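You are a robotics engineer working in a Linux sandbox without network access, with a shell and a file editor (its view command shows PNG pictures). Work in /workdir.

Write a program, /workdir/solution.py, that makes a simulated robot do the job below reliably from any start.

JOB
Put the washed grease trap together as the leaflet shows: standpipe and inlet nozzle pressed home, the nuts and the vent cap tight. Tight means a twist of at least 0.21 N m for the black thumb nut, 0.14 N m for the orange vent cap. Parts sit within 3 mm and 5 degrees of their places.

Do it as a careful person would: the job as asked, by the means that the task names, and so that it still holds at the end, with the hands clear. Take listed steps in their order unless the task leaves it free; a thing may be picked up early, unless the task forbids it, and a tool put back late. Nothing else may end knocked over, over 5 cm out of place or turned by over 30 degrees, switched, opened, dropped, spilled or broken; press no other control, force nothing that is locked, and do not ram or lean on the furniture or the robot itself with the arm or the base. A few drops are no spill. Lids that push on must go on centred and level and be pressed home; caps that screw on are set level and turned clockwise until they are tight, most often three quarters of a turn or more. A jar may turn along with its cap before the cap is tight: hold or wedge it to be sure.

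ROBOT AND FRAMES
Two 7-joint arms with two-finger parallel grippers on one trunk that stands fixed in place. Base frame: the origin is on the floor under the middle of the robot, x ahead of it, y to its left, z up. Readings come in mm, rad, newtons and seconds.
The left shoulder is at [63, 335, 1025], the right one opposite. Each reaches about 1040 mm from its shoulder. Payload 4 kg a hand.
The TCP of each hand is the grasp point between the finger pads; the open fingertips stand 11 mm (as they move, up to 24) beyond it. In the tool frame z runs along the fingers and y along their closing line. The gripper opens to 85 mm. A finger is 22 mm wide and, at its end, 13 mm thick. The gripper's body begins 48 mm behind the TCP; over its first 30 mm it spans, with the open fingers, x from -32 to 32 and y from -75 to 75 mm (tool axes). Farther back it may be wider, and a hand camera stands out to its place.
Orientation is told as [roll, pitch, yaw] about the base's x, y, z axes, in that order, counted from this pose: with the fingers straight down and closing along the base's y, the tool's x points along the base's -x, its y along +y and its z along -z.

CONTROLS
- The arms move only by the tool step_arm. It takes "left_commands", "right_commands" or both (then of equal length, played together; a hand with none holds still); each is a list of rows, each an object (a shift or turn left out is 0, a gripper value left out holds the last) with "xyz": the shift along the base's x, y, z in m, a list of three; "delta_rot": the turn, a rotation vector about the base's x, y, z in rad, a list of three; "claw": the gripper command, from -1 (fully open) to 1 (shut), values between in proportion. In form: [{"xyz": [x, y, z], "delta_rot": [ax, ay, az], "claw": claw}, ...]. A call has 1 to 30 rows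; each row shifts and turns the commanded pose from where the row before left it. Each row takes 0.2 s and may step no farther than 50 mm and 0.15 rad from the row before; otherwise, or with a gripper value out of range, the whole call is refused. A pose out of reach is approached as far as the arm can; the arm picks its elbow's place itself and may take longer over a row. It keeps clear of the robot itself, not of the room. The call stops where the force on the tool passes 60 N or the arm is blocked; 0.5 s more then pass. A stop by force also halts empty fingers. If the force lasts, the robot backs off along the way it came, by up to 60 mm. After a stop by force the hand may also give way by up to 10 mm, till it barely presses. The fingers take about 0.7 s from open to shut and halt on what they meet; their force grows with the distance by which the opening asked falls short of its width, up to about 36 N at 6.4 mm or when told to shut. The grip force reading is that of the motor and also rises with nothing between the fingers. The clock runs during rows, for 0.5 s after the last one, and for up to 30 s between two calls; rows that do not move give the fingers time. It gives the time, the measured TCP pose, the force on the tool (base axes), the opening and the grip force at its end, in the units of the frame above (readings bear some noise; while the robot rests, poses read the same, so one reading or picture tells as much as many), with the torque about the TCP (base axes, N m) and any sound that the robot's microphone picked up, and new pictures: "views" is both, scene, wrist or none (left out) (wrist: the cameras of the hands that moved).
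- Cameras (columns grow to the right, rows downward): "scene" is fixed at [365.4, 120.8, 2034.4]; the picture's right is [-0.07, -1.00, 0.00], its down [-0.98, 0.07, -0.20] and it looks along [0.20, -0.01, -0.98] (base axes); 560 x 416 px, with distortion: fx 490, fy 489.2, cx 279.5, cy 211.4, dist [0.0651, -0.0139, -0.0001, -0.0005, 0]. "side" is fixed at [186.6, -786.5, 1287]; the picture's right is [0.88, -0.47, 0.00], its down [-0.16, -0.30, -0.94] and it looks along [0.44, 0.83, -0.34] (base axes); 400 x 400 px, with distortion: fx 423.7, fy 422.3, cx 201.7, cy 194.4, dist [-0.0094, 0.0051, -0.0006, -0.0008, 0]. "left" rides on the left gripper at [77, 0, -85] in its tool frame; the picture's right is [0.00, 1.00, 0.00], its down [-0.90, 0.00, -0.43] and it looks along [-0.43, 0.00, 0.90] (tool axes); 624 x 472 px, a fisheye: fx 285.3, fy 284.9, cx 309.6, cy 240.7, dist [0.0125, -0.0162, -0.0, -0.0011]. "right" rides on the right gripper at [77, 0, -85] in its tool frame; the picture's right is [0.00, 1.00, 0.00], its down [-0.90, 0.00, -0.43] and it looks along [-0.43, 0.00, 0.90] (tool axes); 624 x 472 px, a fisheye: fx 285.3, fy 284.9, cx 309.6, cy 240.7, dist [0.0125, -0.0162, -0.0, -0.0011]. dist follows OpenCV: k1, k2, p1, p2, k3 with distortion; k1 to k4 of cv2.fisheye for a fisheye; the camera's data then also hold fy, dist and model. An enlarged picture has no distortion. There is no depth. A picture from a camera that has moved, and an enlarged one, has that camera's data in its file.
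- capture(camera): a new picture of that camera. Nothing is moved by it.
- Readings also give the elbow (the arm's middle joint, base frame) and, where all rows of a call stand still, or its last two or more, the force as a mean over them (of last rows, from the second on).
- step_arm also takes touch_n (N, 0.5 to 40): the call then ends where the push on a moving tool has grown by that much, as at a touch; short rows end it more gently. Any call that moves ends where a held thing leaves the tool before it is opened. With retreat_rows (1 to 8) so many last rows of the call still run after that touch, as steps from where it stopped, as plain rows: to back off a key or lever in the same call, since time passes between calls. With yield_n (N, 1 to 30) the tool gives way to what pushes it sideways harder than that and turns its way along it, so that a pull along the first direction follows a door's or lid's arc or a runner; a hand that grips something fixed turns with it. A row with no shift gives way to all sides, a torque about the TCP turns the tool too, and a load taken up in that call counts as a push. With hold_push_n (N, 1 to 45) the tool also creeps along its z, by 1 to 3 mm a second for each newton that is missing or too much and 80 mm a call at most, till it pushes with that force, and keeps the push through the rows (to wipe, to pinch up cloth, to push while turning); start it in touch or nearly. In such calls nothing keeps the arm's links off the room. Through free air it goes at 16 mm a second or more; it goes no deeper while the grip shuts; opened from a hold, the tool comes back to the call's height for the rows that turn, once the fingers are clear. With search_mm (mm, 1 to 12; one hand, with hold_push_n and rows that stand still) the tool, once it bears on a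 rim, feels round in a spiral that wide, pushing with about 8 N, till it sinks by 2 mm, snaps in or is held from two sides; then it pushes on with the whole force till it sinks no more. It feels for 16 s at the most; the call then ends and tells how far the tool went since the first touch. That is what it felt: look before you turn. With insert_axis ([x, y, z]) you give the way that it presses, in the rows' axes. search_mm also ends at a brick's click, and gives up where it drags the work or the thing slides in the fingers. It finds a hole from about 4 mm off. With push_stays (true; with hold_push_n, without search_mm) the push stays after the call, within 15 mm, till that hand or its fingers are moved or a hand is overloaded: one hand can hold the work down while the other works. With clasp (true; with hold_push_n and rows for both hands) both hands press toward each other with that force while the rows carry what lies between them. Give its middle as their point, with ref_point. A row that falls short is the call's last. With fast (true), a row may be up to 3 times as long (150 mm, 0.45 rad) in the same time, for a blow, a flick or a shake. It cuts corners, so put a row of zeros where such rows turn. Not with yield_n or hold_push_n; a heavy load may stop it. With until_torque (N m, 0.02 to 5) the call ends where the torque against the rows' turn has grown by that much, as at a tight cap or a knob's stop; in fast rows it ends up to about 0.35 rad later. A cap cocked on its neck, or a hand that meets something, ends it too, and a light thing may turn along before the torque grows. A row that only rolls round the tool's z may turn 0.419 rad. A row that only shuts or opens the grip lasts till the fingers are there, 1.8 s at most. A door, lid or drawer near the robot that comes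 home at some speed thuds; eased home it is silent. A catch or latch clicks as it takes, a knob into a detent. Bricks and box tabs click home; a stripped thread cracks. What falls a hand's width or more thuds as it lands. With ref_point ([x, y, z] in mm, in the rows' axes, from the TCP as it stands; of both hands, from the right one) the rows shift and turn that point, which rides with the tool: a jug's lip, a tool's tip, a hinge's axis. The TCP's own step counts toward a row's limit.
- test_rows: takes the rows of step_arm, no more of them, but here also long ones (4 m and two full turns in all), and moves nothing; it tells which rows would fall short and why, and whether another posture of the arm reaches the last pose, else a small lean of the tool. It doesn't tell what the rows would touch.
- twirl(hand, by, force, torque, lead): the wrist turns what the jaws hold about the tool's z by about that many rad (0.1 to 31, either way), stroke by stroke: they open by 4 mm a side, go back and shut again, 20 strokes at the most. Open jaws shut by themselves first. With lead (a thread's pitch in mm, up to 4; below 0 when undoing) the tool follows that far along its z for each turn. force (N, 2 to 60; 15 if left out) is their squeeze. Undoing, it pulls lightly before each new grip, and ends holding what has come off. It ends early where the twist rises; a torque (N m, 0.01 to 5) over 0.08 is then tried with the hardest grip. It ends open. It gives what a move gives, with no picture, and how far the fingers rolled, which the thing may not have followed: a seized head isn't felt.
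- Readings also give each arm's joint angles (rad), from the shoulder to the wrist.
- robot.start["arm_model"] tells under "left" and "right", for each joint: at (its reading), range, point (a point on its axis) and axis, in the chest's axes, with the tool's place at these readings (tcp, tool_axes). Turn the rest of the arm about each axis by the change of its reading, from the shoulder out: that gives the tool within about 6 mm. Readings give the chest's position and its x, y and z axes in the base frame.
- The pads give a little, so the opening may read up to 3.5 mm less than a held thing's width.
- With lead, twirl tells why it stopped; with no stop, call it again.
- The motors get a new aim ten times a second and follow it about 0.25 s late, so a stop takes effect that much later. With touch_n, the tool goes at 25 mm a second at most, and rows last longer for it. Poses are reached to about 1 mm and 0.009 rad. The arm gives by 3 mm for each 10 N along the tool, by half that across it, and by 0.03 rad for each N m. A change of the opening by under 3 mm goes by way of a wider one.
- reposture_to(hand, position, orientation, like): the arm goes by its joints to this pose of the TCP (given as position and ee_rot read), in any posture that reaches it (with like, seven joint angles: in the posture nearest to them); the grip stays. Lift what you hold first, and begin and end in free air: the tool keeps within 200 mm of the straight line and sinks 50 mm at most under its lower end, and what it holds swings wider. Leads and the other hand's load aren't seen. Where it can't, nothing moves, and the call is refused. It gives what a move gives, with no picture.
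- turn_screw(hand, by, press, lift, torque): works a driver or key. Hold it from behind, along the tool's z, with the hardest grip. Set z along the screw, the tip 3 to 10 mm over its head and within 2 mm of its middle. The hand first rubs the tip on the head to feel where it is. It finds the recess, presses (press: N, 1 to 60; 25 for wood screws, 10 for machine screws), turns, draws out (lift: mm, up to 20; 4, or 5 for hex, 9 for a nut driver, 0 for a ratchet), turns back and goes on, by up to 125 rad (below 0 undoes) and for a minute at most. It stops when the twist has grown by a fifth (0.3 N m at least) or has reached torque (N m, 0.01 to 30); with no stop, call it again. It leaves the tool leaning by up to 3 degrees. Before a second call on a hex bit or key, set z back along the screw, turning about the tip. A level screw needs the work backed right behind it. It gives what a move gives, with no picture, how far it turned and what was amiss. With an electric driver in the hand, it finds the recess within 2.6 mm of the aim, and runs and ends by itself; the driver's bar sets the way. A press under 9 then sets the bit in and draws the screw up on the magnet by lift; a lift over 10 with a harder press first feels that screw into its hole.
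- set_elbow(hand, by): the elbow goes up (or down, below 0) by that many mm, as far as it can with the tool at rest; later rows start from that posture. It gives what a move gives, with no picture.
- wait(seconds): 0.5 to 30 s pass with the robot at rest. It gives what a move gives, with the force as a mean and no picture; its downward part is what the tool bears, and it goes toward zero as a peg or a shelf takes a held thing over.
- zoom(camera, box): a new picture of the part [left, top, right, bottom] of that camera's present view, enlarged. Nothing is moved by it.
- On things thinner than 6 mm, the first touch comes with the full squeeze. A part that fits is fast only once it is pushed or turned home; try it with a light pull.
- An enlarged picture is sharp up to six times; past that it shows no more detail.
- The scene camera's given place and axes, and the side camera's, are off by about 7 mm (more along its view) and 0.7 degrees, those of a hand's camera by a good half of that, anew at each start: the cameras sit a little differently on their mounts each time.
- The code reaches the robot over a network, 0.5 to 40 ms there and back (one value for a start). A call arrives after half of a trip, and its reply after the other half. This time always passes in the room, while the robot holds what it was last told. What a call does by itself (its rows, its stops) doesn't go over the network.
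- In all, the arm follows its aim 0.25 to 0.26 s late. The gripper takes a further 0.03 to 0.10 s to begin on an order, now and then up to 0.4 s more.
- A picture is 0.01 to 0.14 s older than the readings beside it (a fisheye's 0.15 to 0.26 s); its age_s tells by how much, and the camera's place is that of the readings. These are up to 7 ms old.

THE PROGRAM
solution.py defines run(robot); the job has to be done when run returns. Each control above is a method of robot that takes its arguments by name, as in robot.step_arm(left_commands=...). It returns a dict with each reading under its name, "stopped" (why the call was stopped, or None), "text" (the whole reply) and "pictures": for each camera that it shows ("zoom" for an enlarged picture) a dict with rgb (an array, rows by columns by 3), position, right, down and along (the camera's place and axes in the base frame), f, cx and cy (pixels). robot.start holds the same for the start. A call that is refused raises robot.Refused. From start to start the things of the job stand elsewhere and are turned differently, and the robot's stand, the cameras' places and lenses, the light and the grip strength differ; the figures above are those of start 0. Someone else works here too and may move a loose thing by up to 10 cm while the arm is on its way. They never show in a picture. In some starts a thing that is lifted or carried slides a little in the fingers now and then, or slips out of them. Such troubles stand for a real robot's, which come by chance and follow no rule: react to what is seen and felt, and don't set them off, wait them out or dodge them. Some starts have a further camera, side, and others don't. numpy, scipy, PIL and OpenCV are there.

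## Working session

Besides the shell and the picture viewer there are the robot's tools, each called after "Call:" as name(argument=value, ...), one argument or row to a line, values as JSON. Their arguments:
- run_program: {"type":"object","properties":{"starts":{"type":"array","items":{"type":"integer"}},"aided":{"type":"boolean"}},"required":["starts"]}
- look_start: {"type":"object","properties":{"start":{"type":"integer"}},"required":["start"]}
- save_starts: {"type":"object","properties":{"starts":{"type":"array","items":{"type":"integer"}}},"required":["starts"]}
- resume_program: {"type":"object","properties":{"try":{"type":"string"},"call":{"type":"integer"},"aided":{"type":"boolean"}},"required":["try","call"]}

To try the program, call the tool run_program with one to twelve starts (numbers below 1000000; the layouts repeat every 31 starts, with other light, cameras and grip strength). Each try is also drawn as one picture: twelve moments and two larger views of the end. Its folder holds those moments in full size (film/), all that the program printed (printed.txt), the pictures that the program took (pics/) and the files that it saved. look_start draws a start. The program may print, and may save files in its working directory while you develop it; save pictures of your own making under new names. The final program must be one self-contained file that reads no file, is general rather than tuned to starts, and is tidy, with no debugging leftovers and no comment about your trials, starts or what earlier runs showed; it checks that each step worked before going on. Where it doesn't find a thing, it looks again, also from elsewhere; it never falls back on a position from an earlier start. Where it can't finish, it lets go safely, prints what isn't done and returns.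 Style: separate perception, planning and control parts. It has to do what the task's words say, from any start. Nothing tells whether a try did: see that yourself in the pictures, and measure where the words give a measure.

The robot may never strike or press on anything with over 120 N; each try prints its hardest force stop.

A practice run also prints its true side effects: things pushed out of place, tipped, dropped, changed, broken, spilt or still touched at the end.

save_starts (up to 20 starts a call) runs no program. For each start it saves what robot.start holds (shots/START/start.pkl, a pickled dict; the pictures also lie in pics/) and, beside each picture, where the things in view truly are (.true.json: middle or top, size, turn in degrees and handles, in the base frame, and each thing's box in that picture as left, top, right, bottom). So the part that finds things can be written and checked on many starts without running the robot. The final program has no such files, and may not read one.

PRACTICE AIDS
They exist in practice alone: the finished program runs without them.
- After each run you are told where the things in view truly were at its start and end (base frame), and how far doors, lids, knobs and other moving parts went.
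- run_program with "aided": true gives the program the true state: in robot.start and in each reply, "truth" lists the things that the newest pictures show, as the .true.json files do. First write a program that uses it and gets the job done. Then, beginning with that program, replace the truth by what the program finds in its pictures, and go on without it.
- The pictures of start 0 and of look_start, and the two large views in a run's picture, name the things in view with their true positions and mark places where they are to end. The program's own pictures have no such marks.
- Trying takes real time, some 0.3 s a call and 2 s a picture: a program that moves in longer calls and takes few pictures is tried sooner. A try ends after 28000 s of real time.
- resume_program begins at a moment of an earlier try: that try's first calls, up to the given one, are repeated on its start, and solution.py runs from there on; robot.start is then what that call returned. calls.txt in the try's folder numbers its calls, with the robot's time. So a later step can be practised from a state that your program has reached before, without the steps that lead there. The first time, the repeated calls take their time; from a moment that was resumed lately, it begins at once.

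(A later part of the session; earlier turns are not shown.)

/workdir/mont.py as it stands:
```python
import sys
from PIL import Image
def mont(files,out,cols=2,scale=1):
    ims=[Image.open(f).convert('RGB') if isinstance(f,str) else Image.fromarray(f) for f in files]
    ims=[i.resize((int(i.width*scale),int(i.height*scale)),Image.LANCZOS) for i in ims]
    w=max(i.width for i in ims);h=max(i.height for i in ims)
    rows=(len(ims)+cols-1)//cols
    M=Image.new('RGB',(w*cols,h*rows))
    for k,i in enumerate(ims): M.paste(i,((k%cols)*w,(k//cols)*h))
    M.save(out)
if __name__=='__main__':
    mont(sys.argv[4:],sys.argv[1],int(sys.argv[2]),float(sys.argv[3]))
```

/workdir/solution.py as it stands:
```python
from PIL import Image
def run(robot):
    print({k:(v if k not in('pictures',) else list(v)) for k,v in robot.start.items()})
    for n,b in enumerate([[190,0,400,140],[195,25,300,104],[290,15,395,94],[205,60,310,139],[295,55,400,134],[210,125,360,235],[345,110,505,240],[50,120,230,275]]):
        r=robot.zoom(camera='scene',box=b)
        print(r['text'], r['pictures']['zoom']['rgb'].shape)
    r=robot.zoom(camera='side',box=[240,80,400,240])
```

View /workdir/v/a.png

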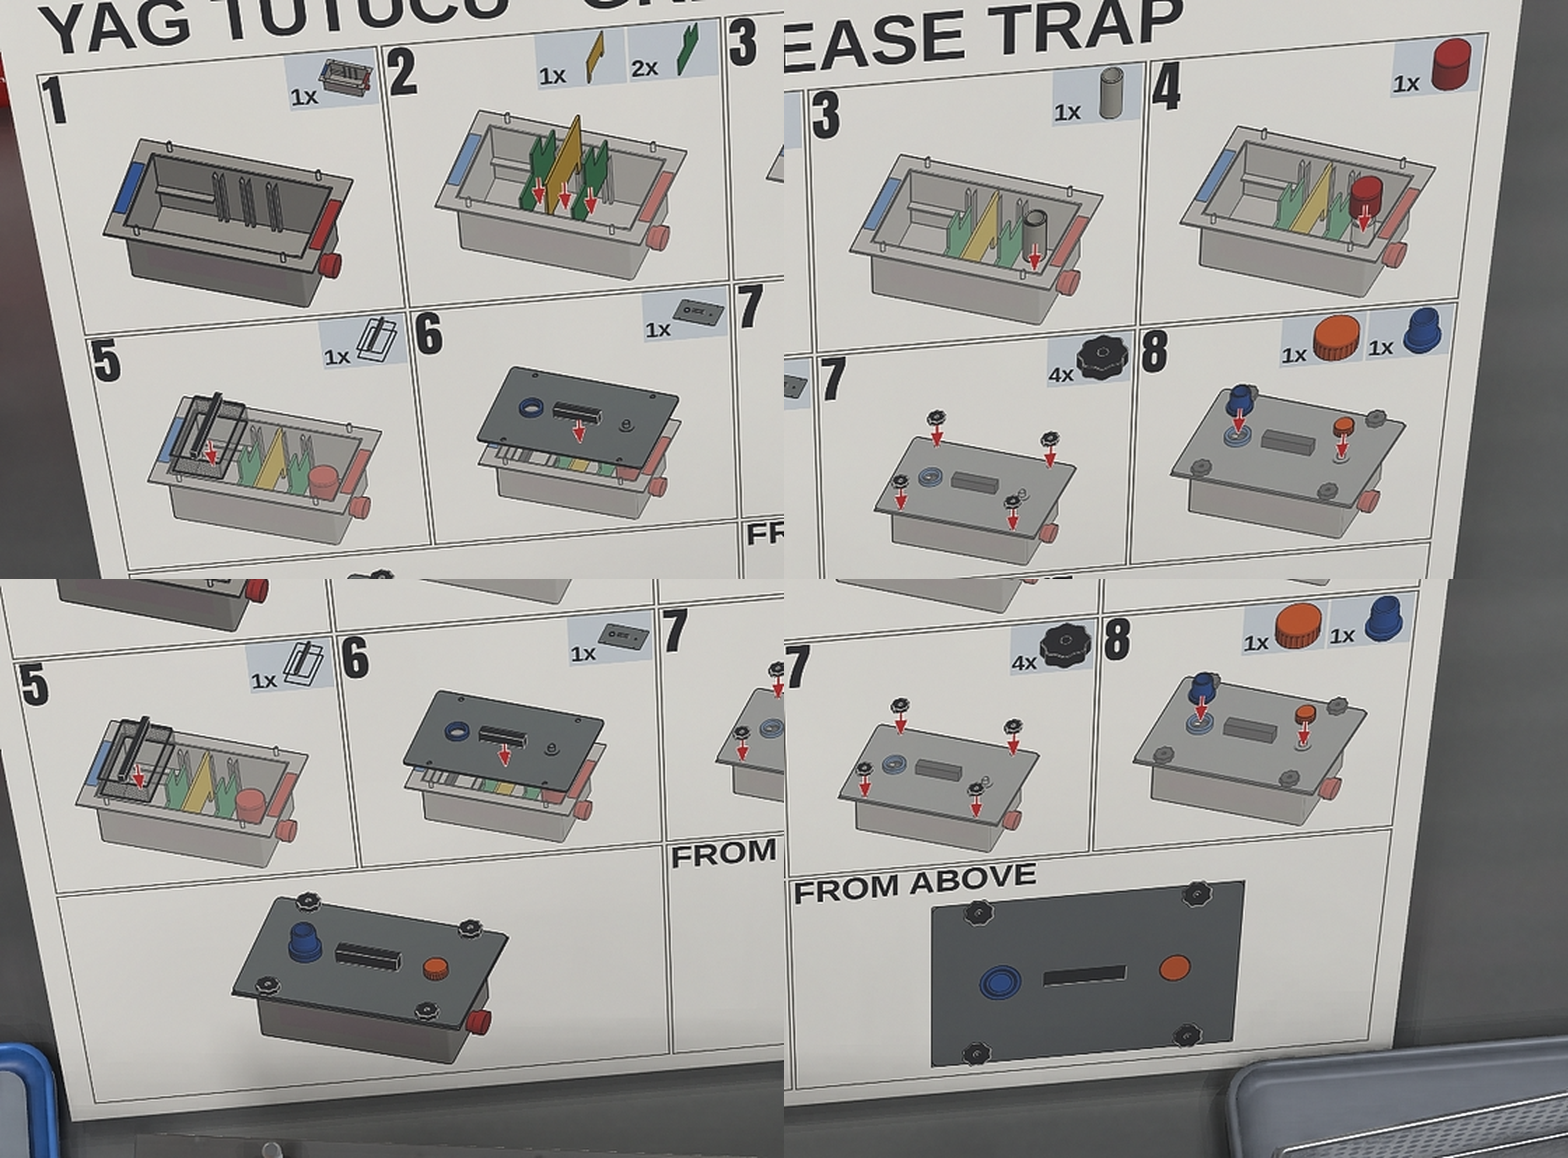

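View /workdir/v/b.png

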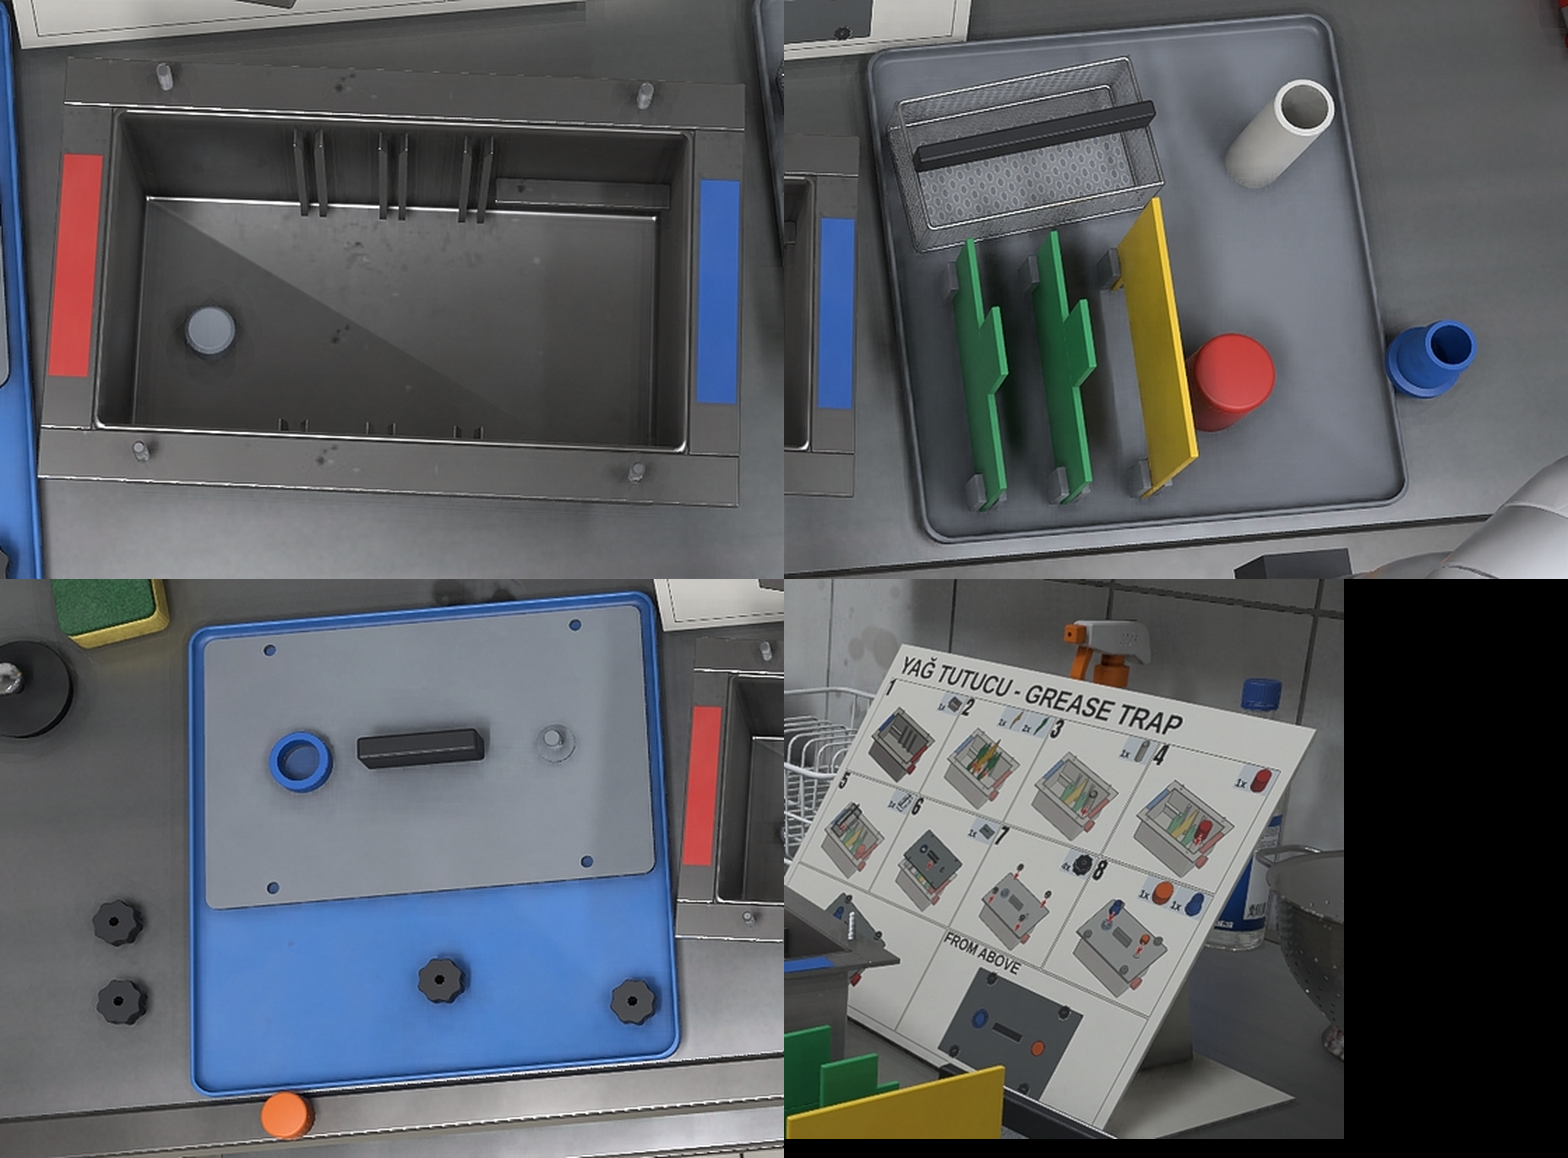

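```bash
cd /workdir; python3 mont.py v/a.png 3 1 shots/{1..9}/pics/000_scene.png; python3 mont.py v/b.png 3 1 shots/{10..19}/pics/000_scene.png
cat > t1.py <<'E'
import json,pickle,numpy as np
for s in range(20):
    st=pickle.load(open(f'shots/{s}/start.pkl','rb'))
    T=json.load(open(f'shots/{s}/pics/000_scene.true.json'))['things']
    print(s,st['left_position'],st['right_position'],st['chest position'],np.round(st['pictures']['scene']['position']),list(st['pictures']))
    print('   ','; '.join(f"{t['name'].split()[0][:2]}{t['name'].split()[-1][:4]} {[int(c) for c in t['centre']]} {int(t['yaw'])}".replace(', ',',') for t in T))
print(st['pictures']['scene'].keys())
E
python3 t1.py
```

```text
0 [345.5, 148.7, 1188.4] [422.4, -181.6, 1107.3] [-0.1, 0.0, 1025.0] [ 365.  121. 2034.] ['scene', 'right', 'left', 'side']
    sttank [670,80,912] 83; grbaff [632,-143,901] -90; yebaff [632,-233,901] -90; grbaff [632,-188,901] -90; rebell [619,-279,870] 112; stbask [760,-188,875] 7; grlid [760,415,859] -90; whstan [752,-325,888] -90; blnut [602,408,852] 175; blnut [577,283,852] 79; blnut [607,619,848] -52; blnut [660,623,848] -170; blnozz [624,-397,867] 77; orcap [523,512,849] 178; grtray [692,-245,857] -90
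1 [351.4, 135.2, 1201.3] [322.9, -558.6, 1106.3] [0.0, 0.1, 1024.8] [ 259.   84. 2082.] ['scene', 'right', 'left', 'side']
    sttank [599,16,912] -93; grbaff [582,-193,901] -90; yebaff [582,-283,901] -90; grbaff [582,-238,901] -90; rebell [654,-513,866] 173; stbask [732,-250,875] 0; grlid [710,365,859] -90; whstan [741,-361,888] -61; blnut [511,297,852] 102; blnut [540,354,852] -108; blnut [566,476,852] 24; blnut [615,605,848] 87; blnozz [558,-338,871] 77; orcap [550,587,849] -168
2 [448.4, 101.6, 1132.4] [398.4, -229.7, 1170.9] [-0.2, 0.0, 1024.7] [ 204.  346. 2313.] ['scene', 'right', 'left', 'side']
    sttank [667,-72,912] -86; grbaff [632,-293,901] -90; yebaff [632,-383,901] -90; grbaff [632,-338,901] -90; rebell [661,-562,866] -3; stbask [782,-350,875] 0; grlid [760,265,859] -90; whstan [912,-432,884] -4; blnut [627,124,852] 106; blnut [524,413,848] -106; blnut [592,265,852] -90; blnut [602,381,852] 90; blnozz [595,-506,871] 177; orcap [652,503,849] 98; bltray [702,265,846] -90
3 [337.5, 166.4, 1205.9] [344.6, -533.8, 1167.4] [0.0, 0.1, 1024.7] [ 241.  178. 2078.] ['scene', 'right', 'left', 'side']
    sttank [615,71,912] -92; grbaff [582,-143,901] -90; yebaff [582,-233,901] -90; grbaff [582,-188,901] -90; rebell [563,-318,870] 66; stbask [732,-200,875] 0; grlid [710,415,859] -90; whstan [722,-330,888] 11; blnut [584,299,852] 170; blnut [475,580,848] -5; blnut [464,351,848] -112; blnut [524,638,848] -111; blnozz [586,-458,867] 90; orcap [530,316,853] -147
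4 [343.7, 153.0, 1213.1] [348.1, -142.8, 1184.2] [-0.0, 0.1, 1024.8] [ 256. -275. 2039.] ['scene', 'right', 'left', 'side']
    sttank [638,-72,912] -89; grbaff [582,-293,901] -90; yebaff [582,-383,901] -90; grbaff [582,-338,901] -90; rebell [672,-478,870] -91; stbask [732,-350,875] 0; grlid [710,265,859] -90; whstan [706,-602,884] 98; blnut [582,158,852] 83; blnut [508,485,848] -125; blnut [622,500,848] 40; blnut [472,303,848] 75; blnozz [540,-470,871] 37; orcap [518,376,853] -79
5 [428.8, 166.0, 1106.6] [315.3, -569.6, 1182.3] [0.1, -0.0, 1024.8] [ 568.  378. 2089.] ['scene', 'right', 'left', 'side']
    sttank [611,34,912] -92; grbaff [582,-193,901] -90; yebaff [582,-283,901] -90; grbaff [582,-238,901] -90; rebell [539,-493,866] -3; stbask [732,-250,875] 0; grlid [710,365,859] -90; whstan [831,-299,884] 8; blnut [516,292,852] 111; blnut [474,220,848] 126; blnut [516,390,852] -68; blnut [615,617,848] 168; blnozz [482,-401,867] -33; orcap [581,412,853] 64; bltray [652,365,846] -90
6 [407.1, 213.6, 1172.9] [313.0, -571.8, 1200.0] [0.2, 0.0, 1024.9] [ 587.  198. 2098.] ['scene', 'right', 'left', 'side']
    sttank [618,-12,912] -89; grbaff [582,-243,901] -90; yebaff [582,-333,901] -90; grbaff [582,-288,901] -90; rebell [606,-411,870] -143; stbask [725,-330,875] 4; grlid [710,315,859] -90; whstan [722,-458,888] 115; blnut [471,411,848] 83; blnut [550,405,852] 36; blnut [542,315,852] -90; blnut [584,180,852] -91; blnozz [539,-429,871] 169; orcap [619,533,849] 104; bltray [652,315,846] -90
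7 [441.3, 128.7, 1106.2] [279.7, -601.1, 1176.4] [0.0, -0.1, 1024.8] [ 224.  197. 2035.] ['scene', 'right', 'left', 'side']
    sttank [618,-69,912] -89; grbaff [582,-293,901] -90; yebaff [582,-383,901] -90; grbaff [582,-338,901] -90; rebell [622,-460,870] -90; stbask [732,-350,875] 0; grlid [710,265,859] -90; whstan [731,-458,888] -58; blnut [507,384,852] -162; blnut [584,234,852] -6; blnut [474,227,848] -78; blnut [537,482,848] -133; blnozz [609,-572,867] 102; orcap [568,367,853] 92; bltray [652,265,846] -90
8 [359.8, 110.1, 1152.3] [390.5, -242.5, 1165.2] [-0.2, 0.3, 1024.7] [ 253.  272. 2026.] ['scene', 'right', 'left', 'side']
    sttank [599,-77,912] -87; grbaff [582,-293,901] -90; yebaff [582,-383,901] -90; grbaff [582,-338,901] -90; rebell [542,-453,870] -147; stbask [732,-350,875] 0; grlid [710,265,859] -90; whstan [707,-461,888] -30; blnut [477,508,848] -90; blnut [473,156,848] -110; blnut [633,503,848] -165; blnut [562,301,852] 8; blnozz [573,-608,867] -162; orcap [542,385,853] -90; grtray [642,-395,857] -90
9 [417.2, 193.3, 1151.4] [320.3, -564.2, 1150.5] [0.0, -0.0, 1024.8] [ 462.  284. 2102.] ['scene', 'right', 'left', 'side']
    sttank [644,17,912] -89; grbaff [632,-193,901] -90; yebaff [632,-283,901] -90; grbaff [632,-238,901] -90; rebell [668,-384,870] -36; stbask [782,-250,875] 0; grlid [760,365,859] -90; whstan [759,-516,884] -127; blnut [592,245,852] -90; blnut [523,285,848] 24; blnut [573,374,852] -57; blnut [523,479,848] -66; blnozz [532,-361,867] 73; orcap [677,597,849] -48
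10 [376.0, -15.8, 1236.2] [313.1, -336.5, 1213.6] [-0.0, -0.1, 1024.9] [ 487. -261. 2037.] ['scene', 'right', 'left', 'side']
    sttank [394,-515,912] -133; grbaff [240,-654,901] -135; yebaff [176,-718,901] -135; grbaff [208,-686,901] -135; rebell [96,-781,870] 107; stbask [306,-800,875] -45; grlid [725,-350,859] -135; whstan [407,-720,884] -129; blnut [527,-293,852] -17; blnut [780,-74,848] 133; blnut [603,-291,852] -105; blnut [656,-85,848] 168; blnozz [191,-885,871] 40; orcap [797,-135,849] 92
11 [371.1, 61.3, 1128.5] [365.4, -279.5, 1174.8] [0.1, -0.2, 1024.5] [ 248.  189. 1974.] ['scene', 'right', 'left', 'side']
    sttank [605,-74,912] -98; grbaff [582,-293,901] -90; yebaff [582,-383,901] -90; grbaff [582,-338,901] -90; rebell [640,-459,870] 79; stbask [732,-350,875] 0; grlid [710,265,859] -90; whstan [702,-475,888] -90; blnut [587,272,852] 89; blnut [555,124,852] -70; blnut [552,332,852] -117; blnut [613,503,848] -97; blnozz [554,-477,871] -157; orcap [534,253,853] -143; grtray [642,-395,857] -90; bltray [652,265,846] -90
12 [336.5, 168.4, 1220.3] [431.8, -158.2, 1106.2] [-0.0, -0.2, 1024.9] [ 594.  183. 2090.] ['scene', 'right', 'left', 'side']
    sttank [638,77,912] -93; grbaff [582,-143,901] -90; yebaff [582,-233,901] -90; grbaff [582,-188,901] -90; rebell [584,-448,866] 21; stbask [732,-200,875] 0; grlid [710,415,859] -90; whstan [749,-312,888] -113; blnut [573,442,852] -164; blnut [542,355,852] -90; blnut [474,467,848] -173; blnut [665,623,848] 68; blnozz [517,-331,871] 26; orcap [510,595,849] -49; grtray [642,-245,857] -90
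13 [369.9, 68.8, 1184.8] [323.1, -192.6, 1207.6] [0.0, -0.2, 1025.0] [ 115.  319. 2339.] ['scene', 'right', 'left', 'side']
    sttank [593,-80,912] -87; grbaff [582,-293,901] -90; yebaff [582,-383,901] -90; grbaff [582,-338,901] -90; rebell [632,-603,866] 64; stbask [732,-350,875] 0; grlid [710,265,859] -90; whstan [717,-499,888] -55; blnut [521,190,852] 15; blnut [521,318,852] 73; blnut [598,515,848] 88; blnut [521,512,848] -175; blnozz [541,-498,871] -128; orcap [472,124,849] -82
14 [350.8, 414.9, 1215.8] [375.9, 2.6, 1165.2] [-0.1, 0.0, 1024.7] [ 225.  291. 2037.] ['scene', 'right', 'left', 'side']
    sttank [415,574,912] -42; grbaff [548,416,901] -45; yebaff [612,353,901] -45; grbaff [580,384,901] -45; rebell [658,267,870] 66; stbask [694,482,875] 45; grlid [244,902,859] -45; whstan [823,403,888] 67; blnut [112,803,852] 130; blnut [182,630,848] 177; blnut [148,753,852] 22; blnut [-54,934,848] -44; blnozz [785,355,871] 76; orcap [19,967,849] -38
15 [427.7, 168.7, 1106.4] [418.8, -190.1, 1157.9] [-0.0, -0.1, 1024.6] [ 583.  -33. 2033.] ['scene', 'right', 'left', 'side']
    sttank [575,-30,912] -90; grbaff [582,-243,901] -90; yebaff [582,-333,901] -90; grbaff [582,-288,901] -90; rebell [650,-454,870] -95; stbask [732,-300,875] 0; grlid [710,315,859] -90; whstan [714,-418,888] 160; blnut [553,227,852] 86; blnut [472,355,848] -142; blnut [559,334,852] 49; blnut [571,411,852] -71; blnozz [480,-414,867] 72; orcap [496,521,849] 43; bltray [652,315,846] -90; grtray [642,-345,857] -90
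16 [365.4, 279.6, 1204.6] [455.9, -593.4, 1153.4] [-0.2, -0.0, 1024.7] [ 293. -252. 2075.] ['scene', 'right', 'left', 'side']
    sttank [644,70,912] -90; grbaff [632,-143,901] -90; yebaff [632,-233,901] -90; grbaff [632,-188,901] -90; rebell [656,-343,870] 171; stbask [774,-272,875] -161; grlid [760,415,859] -90; whstan [778,-87,884] -145; blnut [628,274,852] -65; blnut [676,670,848] -24; blnut [628,522,852] 92; blnut [574,338,852] -13; blnozz [571,-362,871] -175; orcap [592,655,849] -137
17 [362.0, 102.5, 1158.4] [336.4, -168.6, 1203.8] [-0.1, -0.0, 1024.7] [ 226.  207. 2000.] ['scene', 'right', 'left', 'side']
    sttank [587,-24,912] -92; grbaff [582,-243,901] -90; yebaff [582,-333,901] -90; grbaff [582,-288,901] -90; rebell [629,-528,866] 61; stbask [732,-300,875] 0; grlid [710,315,859] -90; whstan [702,-425,888] -90; blnut [584,179,852] -78; blnut [544,228,852] -3; blnut [576,449,852] 46; blnut [472,404,848] -107; blnozz [562,-435,871] -36; orcap [534,370,853] 79
18 [327.0, 185.6, 1216.4] [346.9, -145.4, 1202.0] [-0.1, -0.1, 1024.8] [ 299.  175. 1967.] ['scene', 'right', 'left', 'side']
    sttank [576,30,912] -89; grbaff [582,-193,901] -90; yebaff [582,-283,901] -90; grbaff [582,-238,901] -90; rebell [647,-390,870] 116; stbask [732,-250,875] 0; grlid [710,365,859] -90; whstan [867,-397,884] 19; blnut [508,230,852] -57; blnut [581,246,852] 57; blnut [472,438,848] 114; blnut [560,427,852] 39; blnozz [516,-354,871] -22; orcap [562,364,853] -140
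19 [335.4, 170.5, 1175.0] [427.1, -170.3, 1106.6] [0.1, -0.1, 1024.8] [ 580.  201. 2043.] ['scene', 'right', 'left', 'side']
    sttank [579,16,912] -94; grbaff [582,-193,901] -90; yebaff [582,-283,901] -90; grbaff [582,-238,901] -90; rebell [567,-359,870] -41; stbask [732,-250,875] 0; grlid [710,365,859] -90; whstan [715,-398,888] -33; blnut [572,248,852] 99; blnut [558,300,852] -10; blnut [472,262,848] -104; blnut [505,556,848] 97; blnozz [613,-472,867] -85; orcap [584,478,853] -18; grtray [642,-295,857] -90
dict_keys(['position', 'right', 'down', 'along', 'f', 'cx', 'cy', 'fy', 'dist', 'model', 'age_s', 'rgb'])
```

View /workdir/v/a.png

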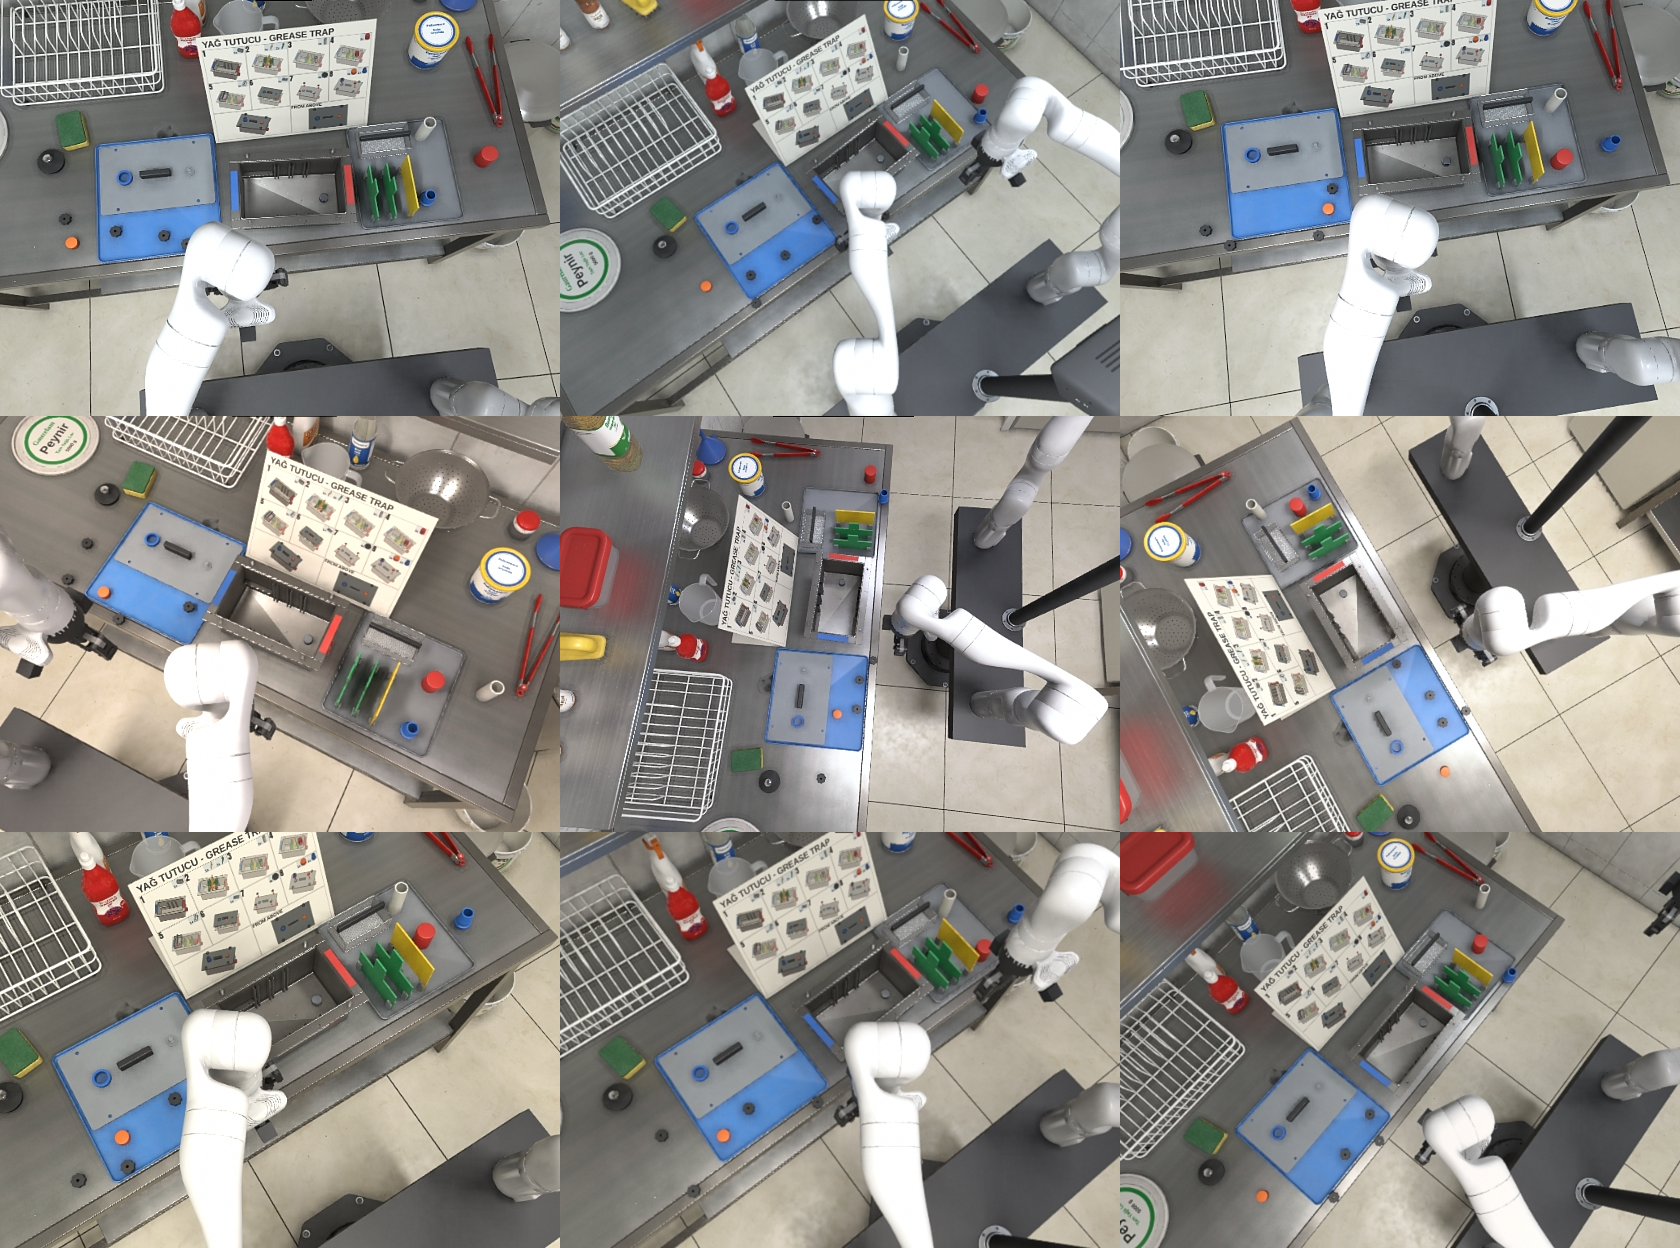

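View /workdir/v/b.png

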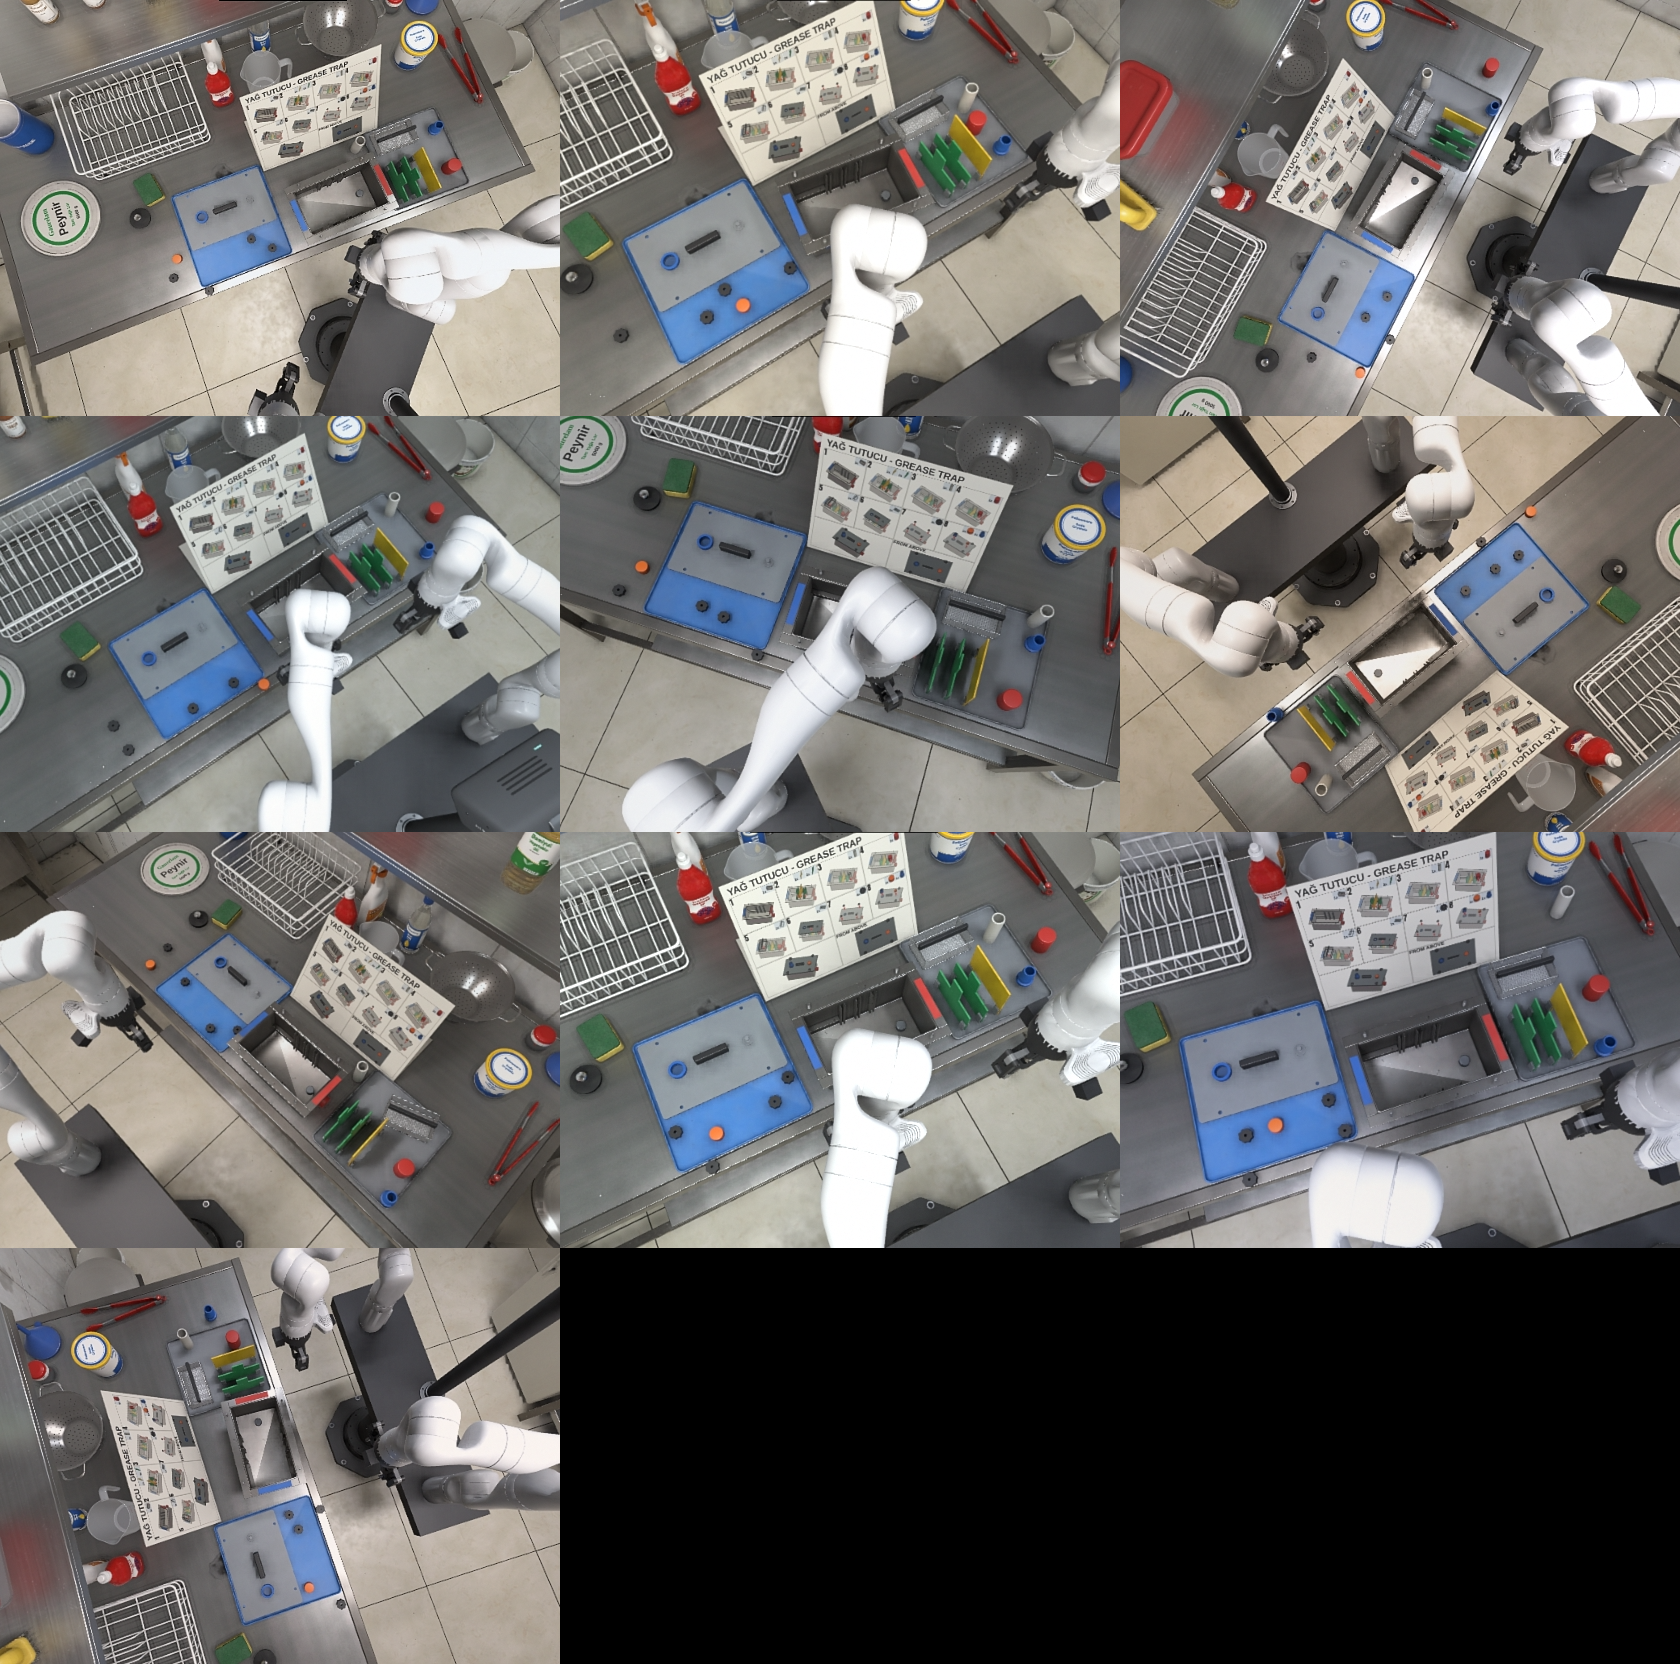

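Call:
look_start(
  start=10,
)

```text
time_s: 0.0
left_position: [376.0, -15.8, 1236.2]
left_ee_rot: [-0.002, -0.002, 0.0]
left_ft_force: [-0.2, 1.0, 0.5]
left_torque: [-0.01, 0.02, -0.02]
left_gripper_width: 85.3
left_grasp_force: 0.1
left_joint angles: [0.867, 0.464, 0.098, 0.627, -0.049, 2.051, 2.339]
left_elbow: [185.6, 188.7, 1400.4]
right_position: [313.1, -336.5, 1213.6]
right_ee_rot: [-0.002, 0.0, 0.002]
right_ft_force: [-0.2, 0.0, -0.4]
right_torque: [0.0, -0.01, 0.01]
right_gripper_width: 85.0
right_grasp_force: 0.1
right_joint angles: [1.614, -0.445, 0.922, 1.456, 0.379, 1.943, 2.545]
right_elbow: [75.5, -505.0, 1402.4]
chest position: [-0.0, -0.1, 1024.9]
chest axes: [[1.0, 0.0004, 0.0], [-0.0004, 1.0, 0.0], [0.0, 0.0, 1.0]]
pictures: runs/003_start10/pics/000_scene.png, runs/003_start10/pics/000_right.png, runs/003_start10/pics/000_left.png, runs/003_start10/pics/000_side.png
```

View /workdir/runs/002_start0/film.png

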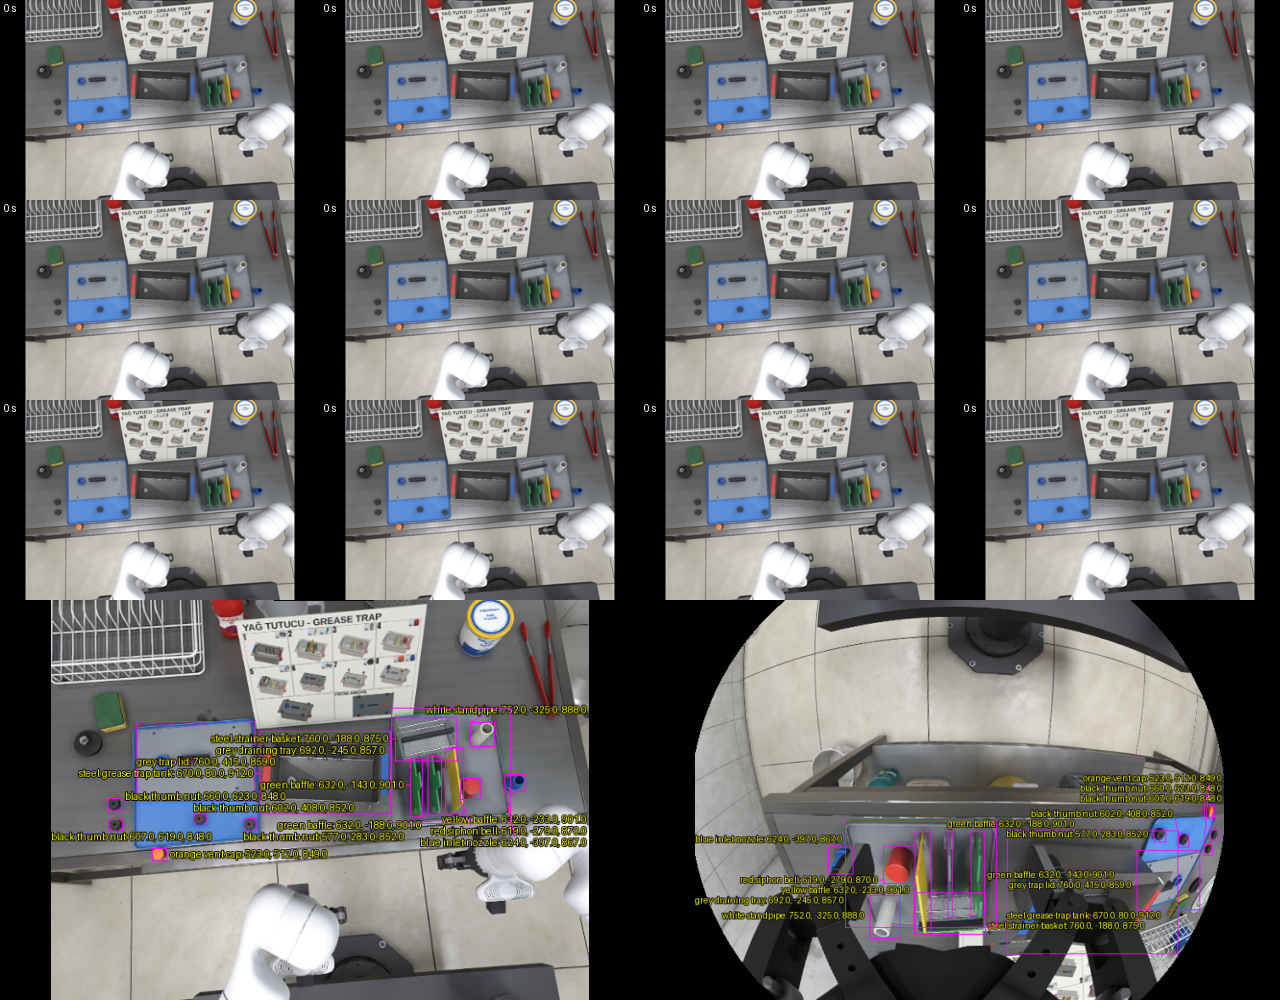

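```bash
cd /workdir; cat runs/002_start0/pics/006_zoom.json; echo; cat runs/002_start0/calls.txt | head -5; mkdir -p dev; cat > dev/x0.py <<'E'
import numpy as np, time, pickle
from scipy.spatial.transform import Rotation as Rot
R0=np.diag([-1.,1,-1])
def unit(v):
    v=np.asarray(v,float); return v/np.linalg.norm(v)
def rv(v): return Rot.from_rotvec(v).as_matrix()
def tool(heading,tilt,spin=0.):
    """camera on the side of heading, fingers leaning toward heading; degrees"""
    h,t,s=np.radians([heading,tilt,spin])
    return rv([0,0,h])@rv([0,-t,0])@np.diag([1.,-1,-1])@rv([0,0,s])
class B:
    def __init__(s,robot):
        s.r=robot; s.last=robot.start
    def pose(s,h):
        return np.array(s.last[h+'_position']),Rot.from_euler('xyz',s.last[h+'_ee_rot']).as_matrix()@R0
    def call(s,name,**k):
        t=time.time()
        r=getattr(s.r,name)(**k)
        if 'left_position' in r: s.last=r
        return r
    def rows(s,h,p,R=None,step=45,turn=.14,claw=None):
        p0,Ra=s.pose(h)
        R=Ra if R is None else R
        w=Rot.from_matrix(R@Ra.T).as_rotvec(); d=np.asarray(p,float)-p0
        n=int(max(1,np.ceil(np.linalg.norm(d)/step),np.ceil(np.linalg.norm(w)/turn)))
        row={'xyz':(d/n/1000).tolist(),'delta_rot':(w/n).tolist()}
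        if claw is not None: row['claw']=claw
        return [row]*n
    def move(s,h,p,R=None,step=45,turn=.14,claw=None,**k):
        rows=s.rows(h,p,R,step,turn,claw)
        for i in range(0,len(rows),30):
            r=s.call('step_arm',**{h+'_commands':rows[i:i+30]},**k)
        s.show(h,p,R); return r
    def show(s,h,p=None,R=None):
        q,Q=s.pose(h); r=s.last
        print(h,r['time_s'],q,'err',None if p is None else np.round(q-p,1),None if R is None else np.round(np.degrees(Rot.from_matrix(Q@R.T).as_rotvec()),2),'q',r[h+'_joint angles'],'F',r[h+'_ft_force'],'T',r[h+'_torque'],'w',r[h+'_gripper_width'],r[h+'_grasp_force'],r['stopped'])
    def repo(s,h,p,R,like=None):
        k={} if like is None else {'like':list(like)}
        r=s.call('reposture_to',hand=h,position=[float(x) for x in p],orientation=Rot.from_matrix(R@R0).as_euler('xyz').tolist(),**k)
        s.show(h,p,R); return r
E
cat dev/x0.py - > solution.py <<'E'
def run(robot):
    b=B(robot)
    try:
        import os; print(os.getcwd(), os.listdir('.'), os.path.exists('/workdir/dev'), os.cpu_count())
    except Exception as e: print(e)
    t=time.time()
    r=b.repo('left',[450,400,1150],tool(0,10)); print(r['text']); print(time.time()-t)
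    r=b.repo('right',[450,-300,1150],tool(0,10))
    rows=b.rows('right',[900,-300,1100],tool(0,0),step=100)
    print(robot.test_rows(right_commands=rows))
    for p,R in [([540,-20,1100],tool(0,15)),([540,-20,1100],tool(0,15))]:
        r=b.move('right',p,R,views='wrist')
    print(r['text'],time.time()-t)
    for box in [[0,0,624,472],[156,60,468,296],[100,100,310,258],[300,100,510,258]]:
        r=robot.zoom(camera='right',box=box); print(r['text'],{k:v for k,v in r['pictures']['zoom'].items() if k!='rgb'},time.time()-t)
    b.move('right',[520,-250,1080],tool(0,15),views='wrist')
    b.move('right',[500,-450,1000],tool(60,45),views='wrist')
    r=robot.zoom(camera='right',box=[156,60,468,296])
    b.move('left',[600,380,1000],tool(0,15),views='wrist')
    r=robot.zoom(camera='left',box=[156,60,468,296])
    r=robot.capture(camera='side')
    r=robot.capture(camera='scene')
    print(time.time()-t)
E
```

```text
{"position": [365.4, 120.8, 2034.4], "right": [-0.0688, -0.9976, 0.0], "down": [-0.9768, 0.0673, -0.2034], "along": [0.2029, -0.014, -0.9791], "f": 1832.5, "cx": 259.3, "cy": 323.9, "age_s": 0.051}
1 0.1 s zoom
2 0.1 s zoom
3 0.1 s zoom
4 0.1 s zoom
5 0.2 s zoom
```

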